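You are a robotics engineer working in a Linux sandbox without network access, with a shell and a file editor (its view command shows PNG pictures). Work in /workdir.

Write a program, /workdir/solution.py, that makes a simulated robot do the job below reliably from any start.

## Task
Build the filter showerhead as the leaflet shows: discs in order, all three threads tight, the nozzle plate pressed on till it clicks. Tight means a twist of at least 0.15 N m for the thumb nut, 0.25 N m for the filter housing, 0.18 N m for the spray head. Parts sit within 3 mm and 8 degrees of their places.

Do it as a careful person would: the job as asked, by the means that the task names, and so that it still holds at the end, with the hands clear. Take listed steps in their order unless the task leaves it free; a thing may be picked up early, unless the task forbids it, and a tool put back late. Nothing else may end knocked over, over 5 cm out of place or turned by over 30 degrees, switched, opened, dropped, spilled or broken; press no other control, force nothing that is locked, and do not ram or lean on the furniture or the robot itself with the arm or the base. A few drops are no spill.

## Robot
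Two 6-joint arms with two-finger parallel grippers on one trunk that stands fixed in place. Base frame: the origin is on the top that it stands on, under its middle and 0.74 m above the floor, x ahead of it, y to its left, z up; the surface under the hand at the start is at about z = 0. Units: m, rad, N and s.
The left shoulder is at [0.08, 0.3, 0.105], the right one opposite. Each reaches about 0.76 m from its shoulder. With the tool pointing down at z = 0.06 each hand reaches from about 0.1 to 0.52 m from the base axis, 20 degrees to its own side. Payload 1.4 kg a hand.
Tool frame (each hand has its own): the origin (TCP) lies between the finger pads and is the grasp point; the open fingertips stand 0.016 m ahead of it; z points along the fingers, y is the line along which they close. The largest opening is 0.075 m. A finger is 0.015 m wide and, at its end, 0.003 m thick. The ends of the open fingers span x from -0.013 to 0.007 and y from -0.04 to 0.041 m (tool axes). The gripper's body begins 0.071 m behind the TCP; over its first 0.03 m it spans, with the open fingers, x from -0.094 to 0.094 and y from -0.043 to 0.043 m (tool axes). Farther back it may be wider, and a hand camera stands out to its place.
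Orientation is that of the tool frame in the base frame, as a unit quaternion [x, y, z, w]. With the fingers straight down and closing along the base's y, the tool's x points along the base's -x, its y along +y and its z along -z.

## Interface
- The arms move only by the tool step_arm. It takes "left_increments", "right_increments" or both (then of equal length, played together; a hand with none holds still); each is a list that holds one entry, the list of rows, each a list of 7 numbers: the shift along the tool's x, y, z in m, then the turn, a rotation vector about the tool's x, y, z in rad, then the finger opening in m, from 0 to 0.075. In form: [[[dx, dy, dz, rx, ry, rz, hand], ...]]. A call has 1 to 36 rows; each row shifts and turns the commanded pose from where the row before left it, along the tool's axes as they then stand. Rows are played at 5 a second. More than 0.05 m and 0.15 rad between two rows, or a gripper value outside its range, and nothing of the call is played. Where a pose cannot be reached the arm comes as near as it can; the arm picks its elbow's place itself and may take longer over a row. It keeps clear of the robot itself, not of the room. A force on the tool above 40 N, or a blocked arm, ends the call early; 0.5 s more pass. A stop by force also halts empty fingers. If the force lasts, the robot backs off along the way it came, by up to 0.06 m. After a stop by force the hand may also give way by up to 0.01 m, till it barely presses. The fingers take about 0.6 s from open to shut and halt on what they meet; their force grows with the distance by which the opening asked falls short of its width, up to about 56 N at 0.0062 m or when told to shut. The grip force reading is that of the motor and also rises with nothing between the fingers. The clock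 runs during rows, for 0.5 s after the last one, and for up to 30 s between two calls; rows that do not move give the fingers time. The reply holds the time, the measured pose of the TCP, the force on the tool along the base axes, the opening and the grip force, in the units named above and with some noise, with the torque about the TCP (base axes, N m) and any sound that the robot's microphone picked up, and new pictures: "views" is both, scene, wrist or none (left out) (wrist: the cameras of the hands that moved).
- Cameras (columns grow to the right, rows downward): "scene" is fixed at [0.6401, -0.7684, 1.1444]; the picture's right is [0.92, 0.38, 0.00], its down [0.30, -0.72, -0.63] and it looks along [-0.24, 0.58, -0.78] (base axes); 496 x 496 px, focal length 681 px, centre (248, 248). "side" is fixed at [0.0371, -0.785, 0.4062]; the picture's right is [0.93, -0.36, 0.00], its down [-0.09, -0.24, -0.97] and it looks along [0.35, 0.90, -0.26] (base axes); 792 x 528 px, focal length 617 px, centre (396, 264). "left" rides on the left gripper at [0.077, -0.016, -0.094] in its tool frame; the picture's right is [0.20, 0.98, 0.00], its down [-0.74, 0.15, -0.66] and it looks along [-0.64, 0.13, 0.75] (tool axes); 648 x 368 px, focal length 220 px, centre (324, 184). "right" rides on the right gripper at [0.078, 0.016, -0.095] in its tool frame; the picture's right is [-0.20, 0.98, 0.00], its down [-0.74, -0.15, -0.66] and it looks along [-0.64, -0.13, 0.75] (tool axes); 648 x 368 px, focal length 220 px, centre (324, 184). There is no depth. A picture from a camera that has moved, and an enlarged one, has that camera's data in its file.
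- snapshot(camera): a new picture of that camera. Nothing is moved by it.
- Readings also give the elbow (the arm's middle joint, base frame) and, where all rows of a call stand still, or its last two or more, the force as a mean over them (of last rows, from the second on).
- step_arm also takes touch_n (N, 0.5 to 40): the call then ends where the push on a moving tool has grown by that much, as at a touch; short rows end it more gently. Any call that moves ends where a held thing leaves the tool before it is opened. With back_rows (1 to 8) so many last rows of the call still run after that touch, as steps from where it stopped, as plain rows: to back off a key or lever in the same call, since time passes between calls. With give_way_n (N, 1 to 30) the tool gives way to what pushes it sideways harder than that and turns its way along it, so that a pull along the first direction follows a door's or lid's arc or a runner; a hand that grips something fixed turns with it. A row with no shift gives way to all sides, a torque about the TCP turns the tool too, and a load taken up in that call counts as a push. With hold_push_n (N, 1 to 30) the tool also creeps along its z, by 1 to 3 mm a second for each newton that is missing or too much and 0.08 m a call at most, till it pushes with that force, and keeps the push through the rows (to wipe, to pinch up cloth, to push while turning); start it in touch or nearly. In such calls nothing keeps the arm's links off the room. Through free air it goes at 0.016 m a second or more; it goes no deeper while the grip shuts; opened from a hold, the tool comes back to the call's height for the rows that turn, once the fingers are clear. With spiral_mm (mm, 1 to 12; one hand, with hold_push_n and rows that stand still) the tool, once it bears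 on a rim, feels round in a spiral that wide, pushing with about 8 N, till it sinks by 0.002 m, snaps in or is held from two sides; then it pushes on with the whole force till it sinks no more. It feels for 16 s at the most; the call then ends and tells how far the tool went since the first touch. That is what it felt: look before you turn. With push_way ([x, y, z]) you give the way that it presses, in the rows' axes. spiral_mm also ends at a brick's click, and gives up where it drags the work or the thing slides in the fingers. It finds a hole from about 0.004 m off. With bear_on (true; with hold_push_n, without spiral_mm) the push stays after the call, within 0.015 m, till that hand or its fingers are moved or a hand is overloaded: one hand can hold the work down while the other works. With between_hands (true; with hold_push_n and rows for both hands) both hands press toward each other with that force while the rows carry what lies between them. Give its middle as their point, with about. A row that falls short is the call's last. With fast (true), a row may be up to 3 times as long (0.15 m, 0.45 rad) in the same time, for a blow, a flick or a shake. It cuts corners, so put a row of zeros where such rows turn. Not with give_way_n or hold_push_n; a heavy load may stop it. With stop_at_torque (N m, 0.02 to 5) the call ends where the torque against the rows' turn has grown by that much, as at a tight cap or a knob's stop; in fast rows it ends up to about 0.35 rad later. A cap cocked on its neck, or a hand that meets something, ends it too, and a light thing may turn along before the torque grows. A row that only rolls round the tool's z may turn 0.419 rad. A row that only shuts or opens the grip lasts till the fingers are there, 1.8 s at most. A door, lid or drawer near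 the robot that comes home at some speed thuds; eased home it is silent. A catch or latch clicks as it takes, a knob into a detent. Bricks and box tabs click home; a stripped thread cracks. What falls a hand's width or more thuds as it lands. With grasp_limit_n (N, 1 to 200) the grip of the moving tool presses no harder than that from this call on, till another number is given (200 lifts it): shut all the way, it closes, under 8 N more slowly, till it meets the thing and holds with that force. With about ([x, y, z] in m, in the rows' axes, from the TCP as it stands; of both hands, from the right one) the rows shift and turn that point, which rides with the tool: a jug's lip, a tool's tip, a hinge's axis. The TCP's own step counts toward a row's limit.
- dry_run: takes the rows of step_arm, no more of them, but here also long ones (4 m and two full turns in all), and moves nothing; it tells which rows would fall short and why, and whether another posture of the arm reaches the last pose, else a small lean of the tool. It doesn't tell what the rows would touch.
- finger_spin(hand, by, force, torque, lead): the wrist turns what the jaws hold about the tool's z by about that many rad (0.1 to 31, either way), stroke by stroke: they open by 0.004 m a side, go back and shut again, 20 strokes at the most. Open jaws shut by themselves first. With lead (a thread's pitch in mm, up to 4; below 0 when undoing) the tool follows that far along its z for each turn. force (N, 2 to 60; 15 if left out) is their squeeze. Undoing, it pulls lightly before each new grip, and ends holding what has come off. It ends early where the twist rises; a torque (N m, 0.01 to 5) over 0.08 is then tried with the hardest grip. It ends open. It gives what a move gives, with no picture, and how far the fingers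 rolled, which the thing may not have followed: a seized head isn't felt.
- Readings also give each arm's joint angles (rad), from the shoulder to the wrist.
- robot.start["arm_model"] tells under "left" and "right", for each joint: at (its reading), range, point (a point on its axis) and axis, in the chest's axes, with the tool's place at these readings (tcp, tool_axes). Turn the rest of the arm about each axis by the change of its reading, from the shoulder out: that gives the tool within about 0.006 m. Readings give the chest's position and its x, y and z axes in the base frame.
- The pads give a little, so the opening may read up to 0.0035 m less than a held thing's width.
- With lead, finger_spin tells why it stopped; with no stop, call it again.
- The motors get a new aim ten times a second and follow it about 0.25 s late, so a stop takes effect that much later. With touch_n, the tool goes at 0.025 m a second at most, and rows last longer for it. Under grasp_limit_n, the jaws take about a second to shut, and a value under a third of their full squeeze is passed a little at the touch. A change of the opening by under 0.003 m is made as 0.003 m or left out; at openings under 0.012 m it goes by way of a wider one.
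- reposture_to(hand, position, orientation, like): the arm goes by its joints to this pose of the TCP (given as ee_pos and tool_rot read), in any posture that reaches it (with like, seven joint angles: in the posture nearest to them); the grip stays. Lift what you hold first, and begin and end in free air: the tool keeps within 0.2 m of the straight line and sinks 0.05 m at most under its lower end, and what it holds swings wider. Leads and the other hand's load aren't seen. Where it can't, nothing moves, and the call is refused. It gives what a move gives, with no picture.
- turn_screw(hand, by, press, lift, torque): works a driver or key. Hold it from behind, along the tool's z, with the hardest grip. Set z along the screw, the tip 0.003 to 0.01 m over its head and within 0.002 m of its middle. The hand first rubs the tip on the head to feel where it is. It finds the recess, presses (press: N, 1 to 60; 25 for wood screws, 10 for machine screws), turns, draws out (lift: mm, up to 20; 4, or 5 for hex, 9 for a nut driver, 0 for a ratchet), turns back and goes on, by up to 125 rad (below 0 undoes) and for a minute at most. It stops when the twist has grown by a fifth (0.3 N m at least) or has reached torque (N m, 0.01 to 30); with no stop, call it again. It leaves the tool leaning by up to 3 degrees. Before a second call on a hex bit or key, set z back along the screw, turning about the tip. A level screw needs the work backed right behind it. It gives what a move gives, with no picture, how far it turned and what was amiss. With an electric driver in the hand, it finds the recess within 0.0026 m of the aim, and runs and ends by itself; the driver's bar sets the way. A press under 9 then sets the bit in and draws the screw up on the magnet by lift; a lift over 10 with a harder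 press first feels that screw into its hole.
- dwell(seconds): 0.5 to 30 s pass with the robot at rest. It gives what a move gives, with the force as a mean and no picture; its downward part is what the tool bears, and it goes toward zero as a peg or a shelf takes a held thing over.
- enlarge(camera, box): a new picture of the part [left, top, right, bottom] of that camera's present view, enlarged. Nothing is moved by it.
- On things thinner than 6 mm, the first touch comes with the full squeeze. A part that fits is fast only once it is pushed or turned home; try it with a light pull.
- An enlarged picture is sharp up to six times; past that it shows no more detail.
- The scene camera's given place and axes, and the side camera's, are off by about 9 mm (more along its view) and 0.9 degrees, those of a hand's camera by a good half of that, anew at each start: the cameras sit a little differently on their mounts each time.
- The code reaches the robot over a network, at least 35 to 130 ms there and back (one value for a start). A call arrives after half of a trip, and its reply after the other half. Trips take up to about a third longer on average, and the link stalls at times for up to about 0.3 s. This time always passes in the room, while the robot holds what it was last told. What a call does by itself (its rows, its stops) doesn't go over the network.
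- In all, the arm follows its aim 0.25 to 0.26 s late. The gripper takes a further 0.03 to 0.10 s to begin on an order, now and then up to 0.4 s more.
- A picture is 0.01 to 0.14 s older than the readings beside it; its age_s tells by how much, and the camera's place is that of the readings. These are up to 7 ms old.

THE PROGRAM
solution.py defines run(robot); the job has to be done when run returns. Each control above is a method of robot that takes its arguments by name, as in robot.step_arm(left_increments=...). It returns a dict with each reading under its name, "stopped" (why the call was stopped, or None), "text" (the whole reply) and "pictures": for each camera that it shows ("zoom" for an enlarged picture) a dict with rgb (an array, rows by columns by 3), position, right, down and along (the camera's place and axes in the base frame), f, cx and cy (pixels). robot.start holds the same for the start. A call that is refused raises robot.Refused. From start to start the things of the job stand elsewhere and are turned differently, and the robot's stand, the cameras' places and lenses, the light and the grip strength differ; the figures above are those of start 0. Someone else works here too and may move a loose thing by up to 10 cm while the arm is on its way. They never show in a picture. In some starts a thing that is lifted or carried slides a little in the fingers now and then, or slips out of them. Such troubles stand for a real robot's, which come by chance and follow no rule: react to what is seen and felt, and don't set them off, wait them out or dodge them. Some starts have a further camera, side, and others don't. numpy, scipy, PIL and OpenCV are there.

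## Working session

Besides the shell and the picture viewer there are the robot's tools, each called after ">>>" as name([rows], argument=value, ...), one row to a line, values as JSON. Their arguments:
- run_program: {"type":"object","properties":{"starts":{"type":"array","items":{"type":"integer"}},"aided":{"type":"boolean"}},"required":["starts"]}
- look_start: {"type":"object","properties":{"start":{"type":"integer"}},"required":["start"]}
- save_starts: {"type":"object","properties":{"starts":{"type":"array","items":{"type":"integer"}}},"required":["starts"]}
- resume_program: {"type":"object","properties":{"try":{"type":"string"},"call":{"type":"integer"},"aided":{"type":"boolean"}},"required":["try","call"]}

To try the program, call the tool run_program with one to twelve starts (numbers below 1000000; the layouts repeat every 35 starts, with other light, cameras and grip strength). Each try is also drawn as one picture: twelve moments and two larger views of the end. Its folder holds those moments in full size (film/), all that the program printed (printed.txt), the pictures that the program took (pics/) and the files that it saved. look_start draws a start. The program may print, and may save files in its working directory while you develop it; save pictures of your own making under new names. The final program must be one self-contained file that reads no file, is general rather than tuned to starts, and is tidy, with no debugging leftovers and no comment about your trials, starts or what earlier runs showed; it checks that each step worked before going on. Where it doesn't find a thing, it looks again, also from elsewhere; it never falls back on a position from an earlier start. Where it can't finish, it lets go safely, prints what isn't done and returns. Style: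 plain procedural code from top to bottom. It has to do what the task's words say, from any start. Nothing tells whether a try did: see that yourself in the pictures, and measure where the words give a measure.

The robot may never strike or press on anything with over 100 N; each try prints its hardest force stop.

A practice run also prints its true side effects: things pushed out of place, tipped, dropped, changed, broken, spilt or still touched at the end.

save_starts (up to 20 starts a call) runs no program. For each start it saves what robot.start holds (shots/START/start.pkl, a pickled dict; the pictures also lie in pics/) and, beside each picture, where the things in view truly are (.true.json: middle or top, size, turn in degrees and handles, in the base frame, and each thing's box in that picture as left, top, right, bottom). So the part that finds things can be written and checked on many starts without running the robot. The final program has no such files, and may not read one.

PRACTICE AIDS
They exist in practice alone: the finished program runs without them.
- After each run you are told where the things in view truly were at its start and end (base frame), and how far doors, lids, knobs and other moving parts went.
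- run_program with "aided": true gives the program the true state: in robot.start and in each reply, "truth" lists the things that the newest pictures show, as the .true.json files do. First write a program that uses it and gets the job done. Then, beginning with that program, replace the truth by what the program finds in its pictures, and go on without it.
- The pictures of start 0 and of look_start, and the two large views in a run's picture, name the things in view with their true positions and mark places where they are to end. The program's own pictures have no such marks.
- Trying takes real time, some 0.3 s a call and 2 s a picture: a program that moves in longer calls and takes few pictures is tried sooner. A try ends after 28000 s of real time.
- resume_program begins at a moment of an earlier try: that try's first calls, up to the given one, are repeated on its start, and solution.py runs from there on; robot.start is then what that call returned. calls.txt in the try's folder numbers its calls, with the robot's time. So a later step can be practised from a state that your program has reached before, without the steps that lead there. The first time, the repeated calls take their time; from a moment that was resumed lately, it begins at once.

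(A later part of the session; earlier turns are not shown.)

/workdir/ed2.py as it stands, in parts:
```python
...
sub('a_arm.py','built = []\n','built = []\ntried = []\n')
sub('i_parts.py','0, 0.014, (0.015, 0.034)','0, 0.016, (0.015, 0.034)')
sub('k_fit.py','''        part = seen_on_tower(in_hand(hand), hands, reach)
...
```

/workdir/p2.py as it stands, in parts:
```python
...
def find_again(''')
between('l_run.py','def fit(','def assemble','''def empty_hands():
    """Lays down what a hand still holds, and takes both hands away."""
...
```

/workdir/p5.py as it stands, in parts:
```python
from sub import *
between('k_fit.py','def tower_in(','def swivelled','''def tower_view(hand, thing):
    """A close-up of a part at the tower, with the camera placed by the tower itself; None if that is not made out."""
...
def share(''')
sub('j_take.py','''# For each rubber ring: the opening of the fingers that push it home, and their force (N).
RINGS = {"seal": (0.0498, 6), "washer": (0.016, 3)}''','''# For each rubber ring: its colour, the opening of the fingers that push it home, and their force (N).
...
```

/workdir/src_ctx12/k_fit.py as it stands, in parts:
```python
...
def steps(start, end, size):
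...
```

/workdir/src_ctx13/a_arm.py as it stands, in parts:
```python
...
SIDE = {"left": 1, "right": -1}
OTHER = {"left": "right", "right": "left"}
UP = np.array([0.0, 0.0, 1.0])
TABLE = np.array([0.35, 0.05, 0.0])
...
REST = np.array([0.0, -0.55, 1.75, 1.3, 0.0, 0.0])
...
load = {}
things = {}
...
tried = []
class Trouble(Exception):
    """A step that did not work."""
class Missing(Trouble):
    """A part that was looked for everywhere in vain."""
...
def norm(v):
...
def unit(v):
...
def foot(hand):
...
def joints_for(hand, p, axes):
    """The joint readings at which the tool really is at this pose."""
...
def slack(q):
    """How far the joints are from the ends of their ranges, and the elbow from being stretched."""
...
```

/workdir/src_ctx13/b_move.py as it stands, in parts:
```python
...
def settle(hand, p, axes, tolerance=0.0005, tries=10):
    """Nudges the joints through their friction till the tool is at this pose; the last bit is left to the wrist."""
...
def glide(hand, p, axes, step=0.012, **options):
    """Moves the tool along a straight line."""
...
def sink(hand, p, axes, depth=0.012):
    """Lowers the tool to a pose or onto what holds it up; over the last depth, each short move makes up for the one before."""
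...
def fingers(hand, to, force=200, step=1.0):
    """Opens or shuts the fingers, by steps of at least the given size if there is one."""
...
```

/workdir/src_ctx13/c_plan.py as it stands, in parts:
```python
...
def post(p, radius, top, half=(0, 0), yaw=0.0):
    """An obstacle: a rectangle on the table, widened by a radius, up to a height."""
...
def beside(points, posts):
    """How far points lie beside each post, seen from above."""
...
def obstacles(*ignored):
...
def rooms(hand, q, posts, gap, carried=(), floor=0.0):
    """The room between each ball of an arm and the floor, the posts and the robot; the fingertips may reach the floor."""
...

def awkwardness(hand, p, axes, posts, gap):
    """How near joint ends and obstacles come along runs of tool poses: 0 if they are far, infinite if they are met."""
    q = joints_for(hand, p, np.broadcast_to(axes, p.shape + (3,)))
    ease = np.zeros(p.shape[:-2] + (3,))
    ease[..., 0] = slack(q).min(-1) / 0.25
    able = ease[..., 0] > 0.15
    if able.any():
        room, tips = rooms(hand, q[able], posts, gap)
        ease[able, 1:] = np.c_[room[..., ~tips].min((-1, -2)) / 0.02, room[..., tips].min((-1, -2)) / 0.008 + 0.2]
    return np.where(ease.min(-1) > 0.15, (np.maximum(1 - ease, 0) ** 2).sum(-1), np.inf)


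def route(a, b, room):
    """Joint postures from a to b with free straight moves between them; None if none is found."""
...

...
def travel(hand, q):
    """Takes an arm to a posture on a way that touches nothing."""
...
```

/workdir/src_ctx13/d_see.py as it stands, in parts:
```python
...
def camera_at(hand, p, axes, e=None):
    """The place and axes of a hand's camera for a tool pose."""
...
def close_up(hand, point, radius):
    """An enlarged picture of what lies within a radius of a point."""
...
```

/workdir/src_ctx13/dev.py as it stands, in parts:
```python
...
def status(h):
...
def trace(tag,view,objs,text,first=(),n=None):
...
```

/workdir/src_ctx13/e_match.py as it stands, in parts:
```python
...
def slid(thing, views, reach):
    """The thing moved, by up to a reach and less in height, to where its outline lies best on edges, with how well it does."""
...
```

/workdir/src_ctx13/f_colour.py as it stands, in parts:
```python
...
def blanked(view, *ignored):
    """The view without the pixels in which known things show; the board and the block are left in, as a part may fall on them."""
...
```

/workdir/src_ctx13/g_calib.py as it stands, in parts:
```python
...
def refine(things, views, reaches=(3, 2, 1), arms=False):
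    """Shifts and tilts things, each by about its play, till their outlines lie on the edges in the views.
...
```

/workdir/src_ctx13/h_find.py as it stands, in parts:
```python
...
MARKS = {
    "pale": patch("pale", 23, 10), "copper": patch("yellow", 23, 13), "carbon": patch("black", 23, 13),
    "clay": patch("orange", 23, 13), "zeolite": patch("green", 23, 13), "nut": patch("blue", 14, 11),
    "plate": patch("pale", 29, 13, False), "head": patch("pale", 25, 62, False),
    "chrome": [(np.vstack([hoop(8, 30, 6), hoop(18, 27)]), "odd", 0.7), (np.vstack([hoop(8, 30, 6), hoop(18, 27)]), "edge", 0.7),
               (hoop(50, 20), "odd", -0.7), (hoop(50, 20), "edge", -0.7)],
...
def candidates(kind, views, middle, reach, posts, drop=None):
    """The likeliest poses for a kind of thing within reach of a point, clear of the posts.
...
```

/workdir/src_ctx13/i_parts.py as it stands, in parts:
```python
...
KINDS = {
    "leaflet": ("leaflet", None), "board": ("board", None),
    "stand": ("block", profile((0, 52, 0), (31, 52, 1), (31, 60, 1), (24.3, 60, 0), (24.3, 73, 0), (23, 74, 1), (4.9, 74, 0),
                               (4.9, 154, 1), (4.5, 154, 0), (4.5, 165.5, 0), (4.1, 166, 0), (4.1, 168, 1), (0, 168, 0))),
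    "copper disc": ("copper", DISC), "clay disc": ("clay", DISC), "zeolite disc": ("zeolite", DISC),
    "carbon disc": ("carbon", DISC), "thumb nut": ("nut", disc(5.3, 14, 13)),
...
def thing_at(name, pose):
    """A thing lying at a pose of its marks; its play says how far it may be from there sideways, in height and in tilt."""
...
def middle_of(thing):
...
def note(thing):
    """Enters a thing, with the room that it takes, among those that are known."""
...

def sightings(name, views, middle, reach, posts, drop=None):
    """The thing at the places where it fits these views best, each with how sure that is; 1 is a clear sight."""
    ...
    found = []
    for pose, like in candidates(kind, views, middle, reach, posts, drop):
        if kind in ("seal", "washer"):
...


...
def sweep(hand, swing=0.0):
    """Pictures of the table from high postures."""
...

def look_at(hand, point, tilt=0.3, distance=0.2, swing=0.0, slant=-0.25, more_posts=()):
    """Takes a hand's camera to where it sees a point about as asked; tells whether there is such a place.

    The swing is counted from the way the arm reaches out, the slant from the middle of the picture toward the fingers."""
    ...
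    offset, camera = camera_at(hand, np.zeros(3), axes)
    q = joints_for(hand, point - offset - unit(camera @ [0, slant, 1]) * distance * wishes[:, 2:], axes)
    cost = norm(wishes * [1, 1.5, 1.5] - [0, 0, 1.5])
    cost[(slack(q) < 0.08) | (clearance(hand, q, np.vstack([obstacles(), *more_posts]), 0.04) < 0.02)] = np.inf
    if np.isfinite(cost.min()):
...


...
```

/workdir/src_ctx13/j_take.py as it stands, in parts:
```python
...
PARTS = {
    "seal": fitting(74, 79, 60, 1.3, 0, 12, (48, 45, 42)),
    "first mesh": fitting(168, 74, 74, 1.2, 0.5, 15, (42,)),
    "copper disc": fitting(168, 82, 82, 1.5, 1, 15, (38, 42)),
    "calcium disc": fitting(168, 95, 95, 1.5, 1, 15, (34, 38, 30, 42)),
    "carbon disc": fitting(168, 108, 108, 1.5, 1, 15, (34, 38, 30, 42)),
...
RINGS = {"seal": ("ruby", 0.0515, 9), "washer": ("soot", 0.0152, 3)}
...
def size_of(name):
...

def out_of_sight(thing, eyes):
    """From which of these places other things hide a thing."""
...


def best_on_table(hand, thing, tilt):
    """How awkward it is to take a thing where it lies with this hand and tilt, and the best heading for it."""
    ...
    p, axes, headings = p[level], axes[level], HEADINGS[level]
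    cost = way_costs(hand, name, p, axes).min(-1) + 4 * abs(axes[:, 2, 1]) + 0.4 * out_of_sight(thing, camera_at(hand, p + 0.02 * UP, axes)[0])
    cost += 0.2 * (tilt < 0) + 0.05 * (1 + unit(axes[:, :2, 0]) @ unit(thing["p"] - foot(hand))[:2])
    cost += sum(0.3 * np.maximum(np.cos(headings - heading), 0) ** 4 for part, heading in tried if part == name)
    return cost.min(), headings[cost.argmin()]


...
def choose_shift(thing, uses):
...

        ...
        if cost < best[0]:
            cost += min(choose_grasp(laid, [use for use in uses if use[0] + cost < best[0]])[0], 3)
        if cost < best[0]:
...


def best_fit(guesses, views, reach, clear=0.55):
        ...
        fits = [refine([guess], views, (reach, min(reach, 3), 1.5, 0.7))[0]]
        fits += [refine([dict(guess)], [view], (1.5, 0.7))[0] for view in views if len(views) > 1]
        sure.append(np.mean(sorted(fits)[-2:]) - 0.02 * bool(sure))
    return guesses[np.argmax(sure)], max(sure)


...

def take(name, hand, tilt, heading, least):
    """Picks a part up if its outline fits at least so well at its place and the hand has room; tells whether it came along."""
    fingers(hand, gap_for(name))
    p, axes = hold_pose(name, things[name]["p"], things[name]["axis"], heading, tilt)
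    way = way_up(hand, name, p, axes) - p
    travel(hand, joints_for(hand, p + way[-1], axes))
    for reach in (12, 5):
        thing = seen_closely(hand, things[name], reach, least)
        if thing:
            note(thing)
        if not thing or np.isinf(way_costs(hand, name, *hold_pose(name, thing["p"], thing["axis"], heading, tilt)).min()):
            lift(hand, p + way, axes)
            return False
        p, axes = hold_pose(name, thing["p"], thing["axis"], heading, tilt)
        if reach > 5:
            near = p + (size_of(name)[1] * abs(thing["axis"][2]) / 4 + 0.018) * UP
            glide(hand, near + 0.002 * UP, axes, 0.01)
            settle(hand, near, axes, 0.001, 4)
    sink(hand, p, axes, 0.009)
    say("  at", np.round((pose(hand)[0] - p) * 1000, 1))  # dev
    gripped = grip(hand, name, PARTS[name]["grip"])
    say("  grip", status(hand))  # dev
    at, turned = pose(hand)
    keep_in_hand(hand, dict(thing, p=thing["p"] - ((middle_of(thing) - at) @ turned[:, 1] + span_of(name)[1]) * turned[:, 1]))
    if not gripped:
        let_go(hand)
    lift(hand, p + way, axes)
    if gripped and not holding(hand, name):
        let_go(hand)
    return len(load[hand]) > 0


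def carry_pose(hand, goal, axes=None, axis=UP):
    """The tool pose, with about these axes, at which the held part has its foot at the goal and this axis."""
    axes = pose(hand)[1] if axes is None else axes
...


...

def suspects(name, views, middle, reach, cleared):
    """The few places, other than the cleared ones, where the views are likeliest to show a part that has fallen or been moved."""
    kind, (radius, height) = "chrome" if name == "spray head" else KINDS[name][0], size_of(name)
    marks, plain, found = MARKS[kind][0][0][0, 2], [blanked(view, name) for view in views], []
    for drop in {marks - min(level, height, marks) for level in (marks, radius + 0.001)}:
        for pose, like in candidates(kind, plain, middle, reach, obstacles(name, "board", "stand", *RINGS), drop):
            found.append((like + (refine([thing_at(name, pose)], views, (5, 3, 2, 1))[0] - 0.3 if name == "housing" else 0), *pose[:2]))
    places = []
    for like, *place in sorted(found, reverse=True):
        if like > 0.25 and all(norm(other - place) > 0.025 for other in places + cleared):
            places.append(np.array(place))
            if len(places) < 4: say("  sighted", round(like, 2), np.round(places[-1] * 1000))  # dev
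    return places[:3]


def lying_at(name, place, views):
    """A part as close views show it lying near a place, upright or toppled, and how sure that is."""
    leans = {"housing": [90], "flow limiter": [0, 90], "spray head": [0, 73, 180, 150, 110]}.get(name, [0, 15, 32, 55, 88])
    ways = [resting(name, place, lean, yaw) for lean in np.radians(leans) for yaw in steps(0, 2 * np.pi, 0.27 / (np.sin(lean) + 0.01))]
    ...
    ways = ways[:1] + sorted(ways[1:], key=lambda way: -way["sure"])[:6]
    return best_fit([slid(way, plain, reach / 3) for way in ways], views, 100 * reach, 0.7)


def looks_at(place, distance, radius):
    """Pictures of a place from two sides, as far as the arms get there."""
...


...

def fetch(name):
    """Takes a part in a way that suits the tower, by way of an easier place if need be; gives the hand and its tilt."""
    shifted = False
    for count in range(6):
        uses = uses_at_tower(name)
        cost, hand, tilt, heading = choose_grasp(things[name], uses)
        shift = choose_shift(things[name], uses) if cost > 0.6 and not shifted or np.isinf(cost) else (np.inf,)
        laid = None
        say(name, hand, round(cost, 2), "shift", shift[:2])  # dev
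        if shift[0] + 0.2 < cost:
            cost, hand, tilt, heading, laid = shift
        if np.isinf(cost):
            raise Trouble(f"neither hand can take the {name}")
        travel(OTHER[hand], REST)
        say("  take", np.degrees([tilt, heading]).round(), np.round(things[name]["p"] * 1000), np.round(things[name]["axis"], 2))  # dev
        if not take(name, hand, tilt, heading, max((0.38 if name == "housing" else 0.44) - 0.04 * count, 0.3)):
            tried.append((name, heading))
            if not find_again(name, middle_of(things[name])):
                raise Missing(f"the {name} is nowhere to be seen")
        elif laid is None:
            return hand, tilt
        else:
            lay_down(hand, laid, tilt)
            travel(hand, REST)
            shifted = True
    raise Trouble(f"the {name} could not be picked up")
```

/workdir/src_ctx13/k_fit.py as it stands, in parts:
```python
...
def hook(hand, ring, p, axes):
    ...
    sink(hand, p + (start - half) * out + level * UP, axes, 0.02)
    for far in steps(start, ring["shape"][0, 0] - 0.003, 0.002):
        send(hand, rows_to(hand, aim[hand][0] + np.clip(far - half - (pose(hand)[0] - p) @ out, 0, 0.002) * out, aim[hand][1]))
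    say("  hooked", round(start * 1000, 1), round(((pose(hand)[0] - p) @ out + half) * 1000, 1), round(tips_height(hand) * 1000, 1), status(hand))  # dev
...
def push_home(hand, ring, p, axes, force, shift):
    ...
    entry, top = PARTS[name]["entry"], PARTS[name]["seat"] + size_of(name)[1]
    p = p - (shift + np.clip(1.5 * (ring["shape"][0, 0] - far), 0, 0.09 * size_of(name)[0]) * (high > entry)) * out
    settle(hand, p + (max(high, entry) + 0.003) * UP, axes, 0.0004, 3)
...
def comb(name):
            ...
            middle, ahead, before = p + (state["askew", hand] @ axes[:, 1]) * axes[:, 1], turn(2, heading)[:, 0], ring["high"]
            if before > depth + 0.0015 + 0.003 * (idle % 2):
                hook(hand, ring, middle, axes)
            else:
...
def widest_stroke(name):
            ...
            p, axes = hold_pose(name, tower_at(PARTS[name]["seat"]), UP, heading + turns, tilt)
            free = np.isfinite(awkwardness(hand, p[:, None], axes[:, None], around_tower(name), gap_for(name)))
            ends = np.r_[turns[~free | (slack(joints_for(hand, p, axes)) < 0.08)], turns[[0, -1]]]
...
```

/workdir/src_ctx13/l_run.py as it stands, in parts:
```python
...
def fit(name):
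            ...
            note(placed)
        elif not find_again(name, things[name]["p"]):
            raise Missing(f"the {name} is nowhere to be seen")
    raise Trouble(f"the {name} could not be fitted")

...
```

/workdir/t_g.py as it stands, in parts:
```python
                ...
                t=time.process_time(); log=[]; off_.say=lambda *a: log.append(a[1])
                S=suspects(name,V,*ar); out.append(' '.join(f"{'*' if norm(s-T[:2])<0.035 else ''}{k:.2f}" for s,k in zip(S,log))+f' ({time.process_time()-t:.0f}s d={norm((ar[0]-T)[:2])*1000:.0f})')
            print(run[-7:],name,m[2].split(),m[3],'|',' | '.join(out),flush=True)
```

```bash
cd /workdir; cat > ed.py <<'EOF'
from sub import *
sub('k_fit.py','''    for far in steps(start, ring["shape"][0, 0] - 0.003, 0.002):
''','''    for far in np.pad(steps(start, ring["shape"][0, 0] - 0.0025, 0.002), (0, 3), "edge"):
''')
sub('k_fit.py','''0, 0.09 * size_of(name)[0]) * (high > entry)) * out''','''0, 0.0025) * (high > entry)) * out''')
sub('k_fit.py','''            if before > depth + 0.0015 + 0.003 * (idle % 2):
''','''            if before > depth + 0.0015 + 0.003 * (idle % 2) or high_edge(ring, axes)[1] < ring["shape"][0, 0] - 0.0042:
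''')
# awkwardness: finite when marginal
between('c_plan.py','def awkwardness','def route','''def awkwardness(hand, p, axes, posts, gap):
    """How near joint ends and obstacles come along runs of tool poses: 0 if far, over 3 if very near, infinite if they are met."""
    q = joints_for(hand, p, np.broadcast_to(axes, p.shape + (3,)))
    ease = np.zeros(p.shape[:-2] + (3,))
    ease[..., 0] = slack(q).min(-1) / 0.25
    able = ease[..., 0] > 0.04
    if able.any():
        room, tips = rooms(hand, q[able], posts, gap)
        ease[able, 1:] = np.c_[room[..., ~tips].min((-1, -2)) / 0.02, room[..., tips].min((-1, -2)) / 0.008 + 0.2]
    return np.where(ease.min(-1) > 0.04, (np.maximum(1 - ease, 0) ** 2).sum(-1) + 3 * (ease.min(-1) < 0.15), np.inf)


''')
sub('k_fit.py','''free = np.isfinite(awkwardness(hand, p[:, None], axes[:, None], around_tower(name), gap_for(name)))''','''free = awkwardness(hand, p[:, None], axes[:, None], around_tower(name), gap_for(name)) < 3''')
# sight lines
between('j_take.py','def out_of_sight','def best_on_table','')
sub('i_parts.py','''def look_at(hand, point, tilt=0.3, distance=0.2, swing=0.0, slant=-0.25, more_posts=()):
    """Takes a hand's camera to where it sees a point about as asked; tells whether there is such a place.
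''','''def out_of_sight(name, point, eyes):
    """From which of these places other things hide a point of a thing."""
    posts, sight = obstacles(name, "board"), eyes + np.linspace(0.1, 0.9, 9)[:, None, None] * (point - eyes)
    return ((beside(sight, posts) < 0.008) & (sight[..., 2:] < posts[:, 3] + 0.003)).any((0, 2))


def look_at(hand, point, tilt, distance, swing, slant, more_posts=(), name=None):
    """Takes a hand's camera to where it sees a point, or a named thing there, about as asked; tells whether there is such a place.
''')
sub('i_parts.py','''    q = joints_for(hand, point - offset - unit(camera @ [0, slant, 1]) * distance * wishes[:, 2:], axes)
    cost = norm(wishes * [1, 1.5, 1.5] - [0, 0, 1.5])
''','''    eyes = point - unit(camera @ [0, slant, 1]) * distance * wishes[:, 2:]
    q = joints_for(hand, eyes - offset, axes)
    cost = norm(wishes * [1, 1.5, 1.5] - [0, 0, 1.5]) + (2 * out_of_sight(name, point, eyes) if name else 0)
''')
sub('j_take.py','''0.4 * out_of_sight(thing, camera_at(hand, p + 0.02 * UP, axes)[0])
    cost += 0.2 * (tilt < 0) +''','''0.2 * (tilt < 0)
    cost += 0.4 * out_of_sight(name, middle_of(thing), camera_at(hand, p + 0.02 * UP, axes)[0])
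    cost +=''')
EOF
python3 ed.py; grep -n "def best_on_table" -A14 src/j_take.py
```

```text
112:def best_on_table(hand, thing, tilt):
113-    """How awkward it is to take a thing where it lies with this hand and tilt, and the best heading for it."""
114-    name = thing["name"]
115-    p, axes = hold_pose(name, thing["p"], thing["axis"], HEADINGS, tilt)
116-    level = abs(axes[:, 2, 1]) < 0.4
117-    p, axes, headings = p[level], axes[level], HEADINGS[level]
118-    cost = way_costs(hand, name, p, axes).min(-1) + 4 * abs(axes[:, 2, 1]) + 0.2 * (tilt < 0)
119-    cost += 0.4 * out_of_sight(name, middle_of(thing), camera_at(hand, p + 0.02 * UP, axes)[0])
120-    cost += 0.05 * (1 + unit(axes[:, :2, 0]) @ unit(thing["p"] - foot(hand))[:2])
121-    cost += sum(0.3 * np.maximum(np.cos(headings - heading), 0) ** 4 for part, heading in tried if part == name)
122-    return cost.min(), headings[cost.argmin()]
123-
124-
125-def choose_grasp(thing, uses):
126-    """The cost, hand, tilt and heading of the best way to take a thing, among uses given as cost, hand and tilt."""
```

```bash
cd /workdir; cat > ed.py <<'EOF'
from sub import *
sub('j_take.py','''best[0]])[0], 3)''','''best[0]])[0], 5)''')
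between('j_take.py','def suspects','def lying_at','''def suspects(name, views, middle, reach, cleared):
    """The few places, other than the cleared ones, where the views are likeliest to show a part that has fallen or been moved."""
    (radius, height), plain, found = size_of(name), [blanked(view, name) for view in views], []
    posts = np.vstack([obstacles(name, *["board", "stand", *RINGS] * (height < 0.03)), [post((0, y), 0.14, 1) for y in (-0.3, 0, 0.3)]])
    for kind in [KINDS[name][0]] + ["chrome"] * (name == "spray head"):
        marks = MARKS[kind][0][0][0, 2]
        for drop in {marks - min(level, height, marks) for level in (marks, radius + 0.001)}:
            for pose, like in candidates(kind, plain, middle, reach, posts, drop):
                found.append((like + (refine([thing_at(name, pose)], views, (5, 3, 2, 1))[0] - 0.3 if name == "housing" else 0), *pose[:2]))
    places = []
    for like, *place in sorted(found, reverse=True):
        if like > 0.25 and all(norm(other - place) > 0.025 for other in places + cleared):
            places.append(np.array(place))
            if len(places) < 4: say("  sighted", round(like, 2), np.round(places[-1] * 1000))  # dev
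    return places[:3]


''')
sub('j_take.py','''    return best_fit([slid(way, plain, reach / 3) for way in ways], views, 100 * reach, 0.7)
''','''    thing, sure = best_fit([slid(way, plain, reach / 3) for way in ways], views, 100 * reach, 0.7)
    lowest = thing["p"][2] + (thing["shape"][:, :2] @ [-norm(thing["axis"][:2]), thing["axis"][2]]).min()
    return dict(thing, p=thing["p"] - min(lowest, 0) * UP), sure
''')
between('j_take.py','def looks_at','def fetch','''def looks_at(name, place, distance, radius):
    """Pictures from two sides, as far as the arms get there, of a place where a part may be."""
    views = []
    for hand in sorted(SIDE, key=lambda hand: norm(place - foot(hand))):
        for swing in (-0.7, 0.7):
            if len(views) < 2 and look_at(hand, place, 0.2, distance, swing, -0.25, [post(place, 0.04, 0.065)], name):
                views.append(close_up(hand, place, radius))
        travel(hand, REST)
    return views


def find_again(name, place):
    """Looks for a part near a place, then all over the table, makes sure of it from close by and notes how it lies."""
    cleared = []
    for swing in (None, 0, -0.15):
        if swing is None:
            views = looks_at(name, place * [1, 1, 0], 0.3, 1)
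            places = suspects(name, views, place, 0.22, []) if views else []
            places += [place[:2]] * all(norm(other - place[:2]) > 0.015 for other in places + [tower_at(0)[:2]])
        else:
            cleared = places = suspects(name, sweep("left", swing) + sweep("right", swing), TABLE, 0.62, cleared)
        for there in places:
            close = looks_at(name, middle_of(resting(name, there, LYING.get(name, 0), 0)), 0.16, max(size_of(name) * [1, 0.5]) + 0.025)
            thing, sure = lying_at(name, there, close) if close else (None, 0)
            for k, view in enumerate(close): trace("again", view, [thing], f"{name} {sure:.2f}", n=k)  # dev
            if close: say("  found", round(sure, 2), np.round(middle_of(thing) * 1000), thing["axis"].round(2))  # dev
            if sure > (0.34 if name == "housing" else 0.42):
                return note(thing)
    raise Missing(f"the {name} is nowhere to be seen")


''')
between('j_take.py','def take(','def carry_pose','''def take(name, hand, tilt, heading, least):
    """Picks a part up if its outline fits at least so well at its place and the hand has room; looks for it if it is not there."""
    fingers(hand, gap_for(name))
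    p, axes = hold_pose(name, things[name]["p"], things[name]["axis"], heading, tilt)
    way = way_up(hand, name, p, axes) - p
    travel(hand, joints_for(hand, p + way[-1], axes))
    for reach in (12, 5):
        thing = seen_closely(hand, things[name], reach, least)
        if not thing:
            lift(hand, p + way, axes)
            return find_again(name, middle_of(things[name]))
        note(thing)
        if np.isinf(way_costs(hand, name, *hold_pose(name, thing["p"], thing["axis"], heading, tilt)).min()):
            return lift(hand, p + way, axes)
        p, axes = hold_pose(name, thing["p"], thing["axis"], heading, tilt)
        if reach > 5:
            near = p + (size_of(name)[1] * abs(thing["axis"][2]) / 4 + 0.018) * UP
            glide(hand, near + 0.002 * UP, axes, 0.01)
            settle(hand, near, axes, 0.001, 4)
    sink(hand, p, axes, 0.009)
    say("  at", np.round((pose(hand)[0] - p) * 1000, 1))  # dev
    gripped = grip(hand, name, PARTS[name]["grip"])
    say("  grip", status(hand))  # dev
    at, turned = pose(hand)
    keep_in_hand(hand, dict(thing, p=thing["p"] - ((middle_of(thing) - at) @ turned[:, 1] + span_of(name)[1]) * turned[:, 1]))
    if not gripped:
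        let_go(hand)
    lift(hand, p + way, axes)
    if not (gripped and holding(hand, name)):
        let_go(hand)
        find_again(name, middle_of(thing))


''')
between('j_take.py','def fetch',None,'''def fetch(name):
    """Takes a part in a way that suits the tower, by way of an easier place if need be; gives the hand and its tilt."""
    bearable = 0.6
    for count in range(7):
        uses = uses_at_tower(name)
        cost, hand, tilt, heading = choose_grasp(things[name], uses)
        shift, laid = choose_shift(things[name], uses) if cost > bearable else (np.inf,), None
        say(name, hand, round(cost, 2), "shift", shift[:2])  # dev
        if shift[0] + 0.2 < cost:
            cost, hand, tilt, heading, laid = shift
        if np.isinf(cost):
            raise Trouble(f"neither hand can take the {name}")
        travel(OTHER[hand], REST)
        say("  take", np.degrees([tilt, heading]).round(), np.round(things[name]["p"] * 1000), np.round(things[name]["axis"], 2))  # dev
        take(name, hand, tilt, heading, max((0.38 if name == "housing" else 0.44) - 0.04 * count, 0.3))
        if not len(load[hand]):
            tried.append((name, heading))
        elif laid is None:
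            return hand, tilt
        else:
            lay_down(hand, laid, tilt)
            travel(hand, REST)
            bearable = 3
    raise Trouble(f"the {name} could not be picked up")
''')
sub('l_run.py','''        elif not find_again(name, things[name]["p"]):
            raise Missing(f"the {name} is nowhere to be seen")
''','''        else:
            find_again(name, things[name]["p"])
''')
sub('i_parts.py','def sightings(name, views, middle, reach, posts, drop=None):','def sightings(name, views, middle, reach, posts):')
sub('i_parts.py','candidates(kind, views, middle, reach, posts, drop):','candidates(kind, views, middle, reach, posts):')
EOF
python3 ed.py; sed -i 's/S=suspects(name,V,\*ar)/S=suspects(name,V,*ar,[])/' t_g.py; sed -i 's/\* (height < 0.03))/* int(height < 0.03))/' src/j_take.py; python3 t_g.py 077_start46 077_start45 077_start47 077_start48 077_start59 072_start55 2>&1 | tail -20
```

```text
start46 spray head ['514', '7', '31'] 0 | *0.72 0.60 0.50 (2s d=11) | *0.66 0.59 0.45 (8s d=170)
start45 spray head ['296', '-94', '31'] 0 | 0.85 *0.79 0.76 (2s d=13)
start47 spray head ['307', '-30', '24'] 73 | *0.71 0.49 0.47 (2s d=40)
start48 seal ['352', '-219', '19'] 16 | *0.35 (2s d=7) | *0.50 (3s d=269)
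start55 housing ['305', '210', '29'] 90 | *1.33 0.77 0.66 (3s d=72)
start55 spray head ['241', '-357', '24'] 73 | 0.54 0.54 *0.51 (2s d=26) | *0.91 0.63 0.45 (8s d=421)
```

```bash
cd /workdir; cat t_f.py; ls -d runs/0[67]*_start* | while read d; do n=$(ls $d/views 2>/dev/null | grep -c again); [ "$n" -gt 0 ] && echo -n "$(basename $d):$n "; done
```

```text
from off import *
import time,re
fake(0)
for run in sys.argv[1:]:
    s,*rest=pickle.load(open(f'runs/{run}/ck_survey.pkl','rb')); things.clear(); things.update(rest[4]); state.update({k:v for k,v in s.items() if k!='reply'})
    TR=[]; last=None
    for l in open(f'runs/{run}/log.txt'):
        m=re.match(r'  TRUE (.*) \[(.*?)\] tilt (\d+)',l)
        if m: TR.append((m[1],np.array(m[2].split(),float),int(m[3])))
    false=[]
    for f in sorted(glob.glob(f'runs/{run}/views/*_00_again.pkl')):
        V=[fix(pickle.load(open(g,'rb'))) for g in sorted(glob.glob(f.replace('_00_','_0?_')))]
        o=V[0]['objs'][0]; name=o['name']; errors.update(V[0]['errors']); t=time.process_time()
        pl=np.mean([on_level(v,np.array(v['rgb'].shape[1::-1])/2,middle_of(o)[2]) for v in V],0)
        if norm(pl-middle_of(o))>0.03: pl=middle_of(o)
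        tr=[x for x in TR if x[0]==name and norm(x[1][:2]-pl[:2]*1000)<35]
        if not tr and name=='spray head' and len(false)>4: continue
        th,sure=lying_at(name,pl,V)
        if tr or sure>0.35: print(run[4:],os.path.basename(f)[:4],V[0]['text'],'->',round(sure,2),np.round(middle_of(th)*1000),np.degrees(np.arccos(th['axis'][2])).round(),'true',tr and tr[0][1:],f'{time.process_time()-t:.0f}s',flush=True)
        else: false.append(f'{name[:4]}{sure:.2f}')
    print('  false',*false)
069_start11:14 069_start17:2 069_start3:2 069_start31:6 069_start7:12 071_start10:56 071_start14:48 071_start15:92 071_start9:52 072_start43:2 072_start45:10 072_start48:4 072_start55:18 072_start59:84 072_start68:10 077_start44:12 077_start45:6 077_start46:10 077_start47:6 077_start48:4 077_start59:6 
```

```bash
cd /workdir; sed -i 's/fits += \[refine(\[dict(guess)\], \[view\], (1.5, 0.7))\[0\]/fits += [refine([dict(guess)], [view], (min(reach, 3), 1.5, 0.7))[0]/' src/j_take.py; (timeout 560 python3 t_f.py 072_start55 077_start44 077_start45 077_start46 077_start47 077_start48 077_start59 > a.txt 2>&1 &  timeout 560 python3 t_f.py 071_start10 071_start9 > b.txt 2>&1; wait); cut -c1-150 a.txt; sed 's/array//' b.txt | cut -c1-130
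```

```text
start55 1760 housing 0.41 -> 0.5 [296. 209.  30.] 90.0 true (array([305., 210.,  29.]), 90) 2s
start55 2164 spray head 0.14 -> 0.49 [ 234. -362.   25.] 73.0 true (array([ 241., -357.,   24.]), 73) 3s
start55 2169 spray head 0.14 -> 0.32 [ 235. -364.   25.] 71.0 true (array([ 241., -357.,   24.]), 73) 3s
start55 2262 spray head 0.19 -> 0.61 [ 235. -362.   25.] 73.0 true (array([ 241., -357.,   24.]), 73) 3s
  false spra0.17 spra0.24 spra0.19 spra0.23 spra0.21
start44 0534 thumb nut 0.82 -> 0.83 [254. 374.   7.] 0.0 true [] 1s
start44 1160 washer 0.24 -> 0.35 [ 338. -107.   15.] 55.0 true [] 2s
start44 1165 washer 0.28 -> 0.65 [544. -61.  10.] 90.0 true (array([533., -66.,  10.]), 90) 2s
start44 1243 washer 0.27 -> 0.66 [544. -61.  10.] 90.0 true (array([533., -66.,  10.]), 90) 2s
  false wash0.20 wash0.33
start45 1044 spray head 0.64 -> 0.65 [283. -96.  31.] 0.0 true (array([296., -94.,  31.]), 0) 3s
  false spra0.27 spra0.19
start46 0135 first mesh 0.74 -> 0.77 [200. 120.   4.] 0.0 true [] 2s
  false spra0.22 spra0.20 spra0.25 spra0.27
start47 0083 seal 0.68 -> 0.7 [ 348. -110.   19.] 1.0 true [] 3s
start47 1133 spray head 0.65 -> 0.64 [315. -25.  24.] 73.0 true (array([307., -30.,  24.]), 73) 3s
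start47 1295 nozzle plate 0.79 -> 0.79 [ 485. -332.    6.] 0.0 true [] 1s
  false
start48 0088 seal 0.30 -> 0.68 [ 360. -218.   19.] 16.0 true (array([ 352., -219.,   19.]), 16) 3s
start48 0161 seal 0.30 -> 0.67 [ 361. -218.   18.] 15.0 true (array([ 352., -219.,   19.]), 16) 3s
  false
  false zeol0.32 zeol0.27 zeol0.34
start10 0086 flow limiter 0.71 -> 0.66 [139. 215.   7.] 89.0 true (([149., 213.,   7.]), 90) 2s
start10 0322 thumb nut 0.79 -> 0.81 [424. 163.   7.] 0.0 true (([433., 166.,   7.]), 0) 1s
start10 0394 washer 0.80 -> 0.81 [177.  47.   3.] 1.0 true (([188.,  46.,   3.]), 180) 2s
start10 0450 first mesh 0.36 -> 0.58 [627. 186.   4.] 0.0 true (([625., 185.,   4.]), 0) 3s
start10 0518 nozzle plate 0.88 -> 0.9 [103. 154.   7.] 0.0 true (([111., 151.,   7.]), 0) 2s
start10 0549 nozzle plate 0.91 -> 0.92 [103. 154.   7.] 0.0 true (([111., 151.,   7.]), 0) 2s
start10 0581 nozzle plate 0.92 -> 0.92 [103. 154.   8.] 0.0 true (([111., 151.,   7.]), 0) 2s
start10 0659 flow limiter 0.75 -> 0.71 [452. 380.   7.] 93.0 true (([458., 380.,   7.]), 90) 1s
start10 0717 spray head 0.21 -> 0.61 [201.  -8.  31.] 179.0 true (([213.,  -9.,  31.]), 180) 3s
start10 0809 spray head 0.22 -> 0.61 [201.  -8.  31.] 179.0 true (([213.,  -9.,  31.]), 180) 3s
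start10 0849 seal 0.45 -> 0.51 [ 64. -47.  12.] 3.0 true (([ 79., -46.,  11.]), 180) 4s
start10 0953 copper disc 0.80 -> 0.79 [424. -93.   7.] 0.0 true (([436., -90.,   7.]), 0) 2s
  false spra0.26 spra0.30 spra0.30 spra0.20 spra0.28
start9 0085 flow limiter 0.74 -> 0.7 [413. -89.   7.] 92.0 true (([406., -91.,   7.]), 90) 1s
start9 0318 thumb nut 0.77 -> 0.79 [282. 429.   7.] 0.0 true (([275., 426.,   7.]), 0) 2s
start9 0382 washer 0.66 -> 0.76 [ 302. -127.    7.] 33.0 true (([ 295., -128.,    8.]), 147) 2s
start9 0494 first mesh 0.73 -> 0.76 [508. 261.   4.] 0.0 true (([501., 259.,   4.]), 0) 2s
start9 0560 nozzle plate 0.93 -> 0.93 [ 546. -239.    6.] 0.0 true (([ 538., -240.,    7.]), 0) 2s
start9 0663 flow limiter 0.68 -> 0.71 [199. 361.   7.] 91.0 true (([192., 358.,   6.]), 90) 1s
start9 0858 seal 0.72 -> 0.71 [ 348. -115.   18.] 2.0 true (([ 340., -117.,   20.]), 0) 3s
start9 0930 copper disc 0.81 -> 0.81 [399. 282.   7.] 0.0 true (([391., 279.,   7.]), 0) 2s
  false spra0.19 spra0.28 spra0.25 spra0.28 spra0.25
```

```bash
cd /workdir; python3 - <<'EOF'
from sub import *
sub('j_take.py','sure.append(np.mean(sorted(fits)[-2:]) - 0.02 * bool(sure))','sure.append(max(np.mean(sorted(fits)[-2:]), max(fits) - 0.2) - 0.02 * bool(sure))')
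EOF
sh mk.sh; python3 -m pyflakes solution.py 2>/dev/null | head; python3 -c "import solution"; timeout 280 python3 feas.py 1 14 15 16 17 18 19 2>&1 | tail -20
```

```text
14 [ 0.36 -0.  ]  housi:1.6/inf 2
15 [0.41 0.05]  2
16 [0.4  0.03]  nozzl:5.4/inf 3
17 [ 0.41 -0.05]  housi:inf/inf!!! 2
18 [ 0.36 -0.  ]  housi:1.4/inf 2
19 [ 0.4  -0.05]  2
```

```bash
cd /workdir; cat feas.py; for s in 2 3 4; do timeout 180 python3 feas.py $s 14 16 17 18 2>&1 | tail -20; done
```

```text
from off import *
import time
def layout(s,seed=0):
    fake(0); things.clear(); tried.clear(); rs=np.random.RandomState(seed*100+s); T=list(WORLD[s])
    for h in SIDE:
        errors[h]=USUAL+(seed>0)*SPREAD*0.7*rs.randn(24); errors[h][FOOT.start+2]*=0.3
        q=REST; sg=SIDE[h]; state['reply']=dict(state['reply']); state['reply'][h+'_joint angles']=[-sg*q[0],q[1],0,q[2],q[3],np.pi/2,0]; state['reply'][h+'_ee_pos']=forward(h,q)[0]
    sl=next(t for t in T if t['name']=='housing seal'); yaw=rad(sl['yaw']); A=turn(2,yaw+np.pi/2); c=np.array(sl['centre'])*[1,1,0]
    at=lambda n,p,y: thing_at(n,np.r_[p[0],p[1],0,0,0,y])
    note(at('stand',c+A@[0.07,0.164,0],yaw)); note(at('board',c+A@[0,-0.025,0],yaw))
    L=[t for t in T if t['name']=='leaflet']
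    note(at('leaflet',L[0]['centre']+A@[-0.012,-0.01,0],rad(L[0]['yaw']+4)) if L else at('leaflet',c+A@[0.35,0.41,0],yaw+0.14))
    note_wall()
    for n in PARTS:
        t=next((t for t in T if t['name'].startswith(TN.get(n,n))),None)
        if t is None: continue
        T.remove(t); th=at(n,t['centre'],rad(t['yaw']))
        if n=='washer' and t['tilt']>10:
            d=unit((np.array(t['centre'])-things['board']['p']-turn(2,yaw)@[0.046,0,0])*[1,1,0]); th['axis']=UP*np.cos(rad(t['tilt']))+d*np.sin(rad(t['tilt'])); th['p']=np.array(t['centre'])-0.0025*th['axis']
        note(th)
import off
off.share=lambda v,c,p: np.ones(p.shape[:-1])
def plan(n):
    uses=uses_at_tower(n); cost,hand,tilt,hd=choose_grasp(things[n],uses)
    if cost<=0.6: return ''
    state['views']=[]; sh=choose_shift(things[n],uses)
    return f" {n[:5]}:{cost:.1f}/{sh[0]:.1f}"+(f"t{np.degrees(sh[2]):.0f}" if np.isfinite(sh[0]) else '')+('!!!' if np.isinf(min(cost,sh[0])) else '')
if __name__=='__main__':
  seed=int(sys.argv[1])
  for s in map(int,sys.argv[2:]):
    layout(s,seed); out=''; t0=time.time()
    for n in PARTS:
        if n not in things: out+=f' ({n[:5]})'; continue
        out+=plan(n)
        if n in THREADS:
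            try: w=widest_stroke(n); out+=f' [{n[:4]} {np.degrees(w[3]-w[4]):.0f}]' if w[3]-w[4]<1.3 else ''
            except Trouble: out+=f' [{n} !!!]'
        note(dict(things[n],p=tower_at(PARTS[n]['seat']),axis=UP))
    print(s,np.round(tower_at(0)[:2],2),out,round(time.time()-t0),flush=True)
14 [ 0.36 -0.  ]  housi:2.1/inf 2
16 [0.4  0.03]  2
17 [ 0.41 -0.05]  housi:inf/inf!!! 2
18 [ 0.36 -0.  ]  housi:1.9/inf 2
14 [ 0.36 -0.  ]  housi:5.8/inf 2
16 [0.4  0.03]  nozzl:4.6/inf 3
17 [ 0.41 -0.05]  housi:inf/inf!!! 2
18 [ 0.36 -0.  ]  housi:0.9/inf 2
14 [ 0.36 -0.  ]  housi:2.6/inf 2
16 [0.4  0.03]  nozzl:0.7/inf 2
17 [ 0.41 -0.05]  housi:inf/inf!!! 2
18 [ 0.36 -0.  ]  housi:1.8/inf 2
```

```bash
cd /workdir; sed -i 's/off.share=lambda v,c,p: np.ones/off.share=lambda v,c,p: np.zeros/' feas.py; (timeout 560 python3 feas.py 1 $(seq 0 34) > a.txt 2>&1 & timeout 560 python3 feas.py 2 $(seq 0 34) > b.txt 2>&1; wait); paste <(cut -c1-90 a.txt) <(sed 's/.*\]//' b.txt) | grep ":"
```

```text
0 [ 0.39 -0.05]  housi:inf/0.8t130 4	  housi:2.4/0.6t130 5
1 [ 0.31 -0.05]  housi:1.1/0.1t110 5	  housi:1.1/0.1t120 4
2 [ 0.41 -0.05]  housi:inf/0.1t120 5	  housi:inf/0.1t120 4
3 [0.43 0.13]  coppe:inf/1.3t52 housi:inf/0.1t130 6	  coppe:inf/1.6t52 housi:inf/0.2t130 6
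4 [ 0.41 -0.05]  housi:inf/0.1t130 4	  housi:inf/0.1t120 4
5 [ 0.36 -0.  ]  (secon) housi:inf/1.1t130 washe:2.2/0.1t10 7	  (secon) housi:inf/1.0t130 washe:2.0/0.1t10 7
6 [0.36 0.07]  housi:5.9/0.1t130 6	  housi:inf/0.2t130 flow :2.1/0.2t10 7
8 [0.39 0.1 ]  nozzl:inf/0.0t44 5	  nozzl:inf/0.0t44 4
9 [0.41 0.05]  clay :1.0/0.7t20 housi:1.0/0.5t-80 nozzl:3.9/0.0t20 13	  clay :0.6/0.6t30 5
11 [0.41 0.05]  housi:inf/0.5t-80 nozzl:inf/0.0t30 10	  housi:inf/0.5t-60 6
12 [0.41 0.05]  coppe:1.3/0.0t0 nozzl:inf/0.0t30 10	  coppe:0.7/0.0t0 5
13 [ 0.43 -0.06]  housi:inf/0.5t-90 nozzl:inf/0.7t-20 7	  housi:inf/0.7t-100 nozzl:inf/0.6t10 9
14 [ 0.36 -0.  ]  housi:1.6/1.0t130 5	  housi:2.1/1.0t130 5
16 [0.4  0.03]  nozzl:5.4/0.0t0 5	  2
17 [ 0.41 -0.05]  housi:inf/0.5t-40 5	  housi:inf/0.5t-40 5
18 [ 0.36 -0.  ]  housi:1.4/0.1t110 5	  housi:1.9/0.1t120 5
20 [ 0.41 -0.05]  housi:inf/0.1t120 5	  housi:inf/0.1t130 4
21 [ 0.36 -0.  ]  housi:2.1/1.0t130 5	  housi:1.5/0.6t130 5
22 [ 0.36 -0.  ]  housi:1.4/0.1t110 5	  housi:1.6/0.1t120 washe:0.7/0.1t10 8
23 [ 0.41 -0.05]  housi:inf/0.5t-50 5	  housi:inf/0.5t-50 5
24 [0.26 0.2 ]  zeoli:inf/0.6t0 housi:inf/0.2t120 washe:2.6/0.1t44 10	  zeoli:inf/0.6t0 housi:inf/0.2t120 washe:2.5/0.1t44 11
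25 [0.43 0.13]  washe:2.0/0.1t44 6	  washe:2.4/0.1t44 7
27 [0.4  0.05]  2	  nozzl:4.9/0.0t40 4
28 [0.4  0.03]  housi:inf/0.5t-90 5	  housi:inf/0.5t-60 6
29 [0.29 0.06]  housi:0.7/0.2t110 washe:0.6/0.3t10 10	  housi:0.8/0.2t110 washe:0.6/0.3t10 10
31 [ 0.36 -0.  ]  housi:inf/0.5t-90 flow :0.7/0.7t-20 10	  housi:inf/0.5t-50 flow :0.7/0.6t-20 9
32 [0.37 0.09]  calci:inf/0.1t0 housi:1.8/0.1t110 nozzl:inf/0.0t30 10	  housi:5.8/0.2t110 nozzl:inf/0.0t40 9
33 [0.3 0.2]  carbo:4.9/0.0t0 housi:1.5/1.2t130 (washe) 6	  carbo:4.6/0.0t0 housi:1.4/1.3t100 (washe) 6
34 [ 0.36 -0.  ]  housi:inf/0.5t-50 6	  housi:inf/0.5t-70 6
```

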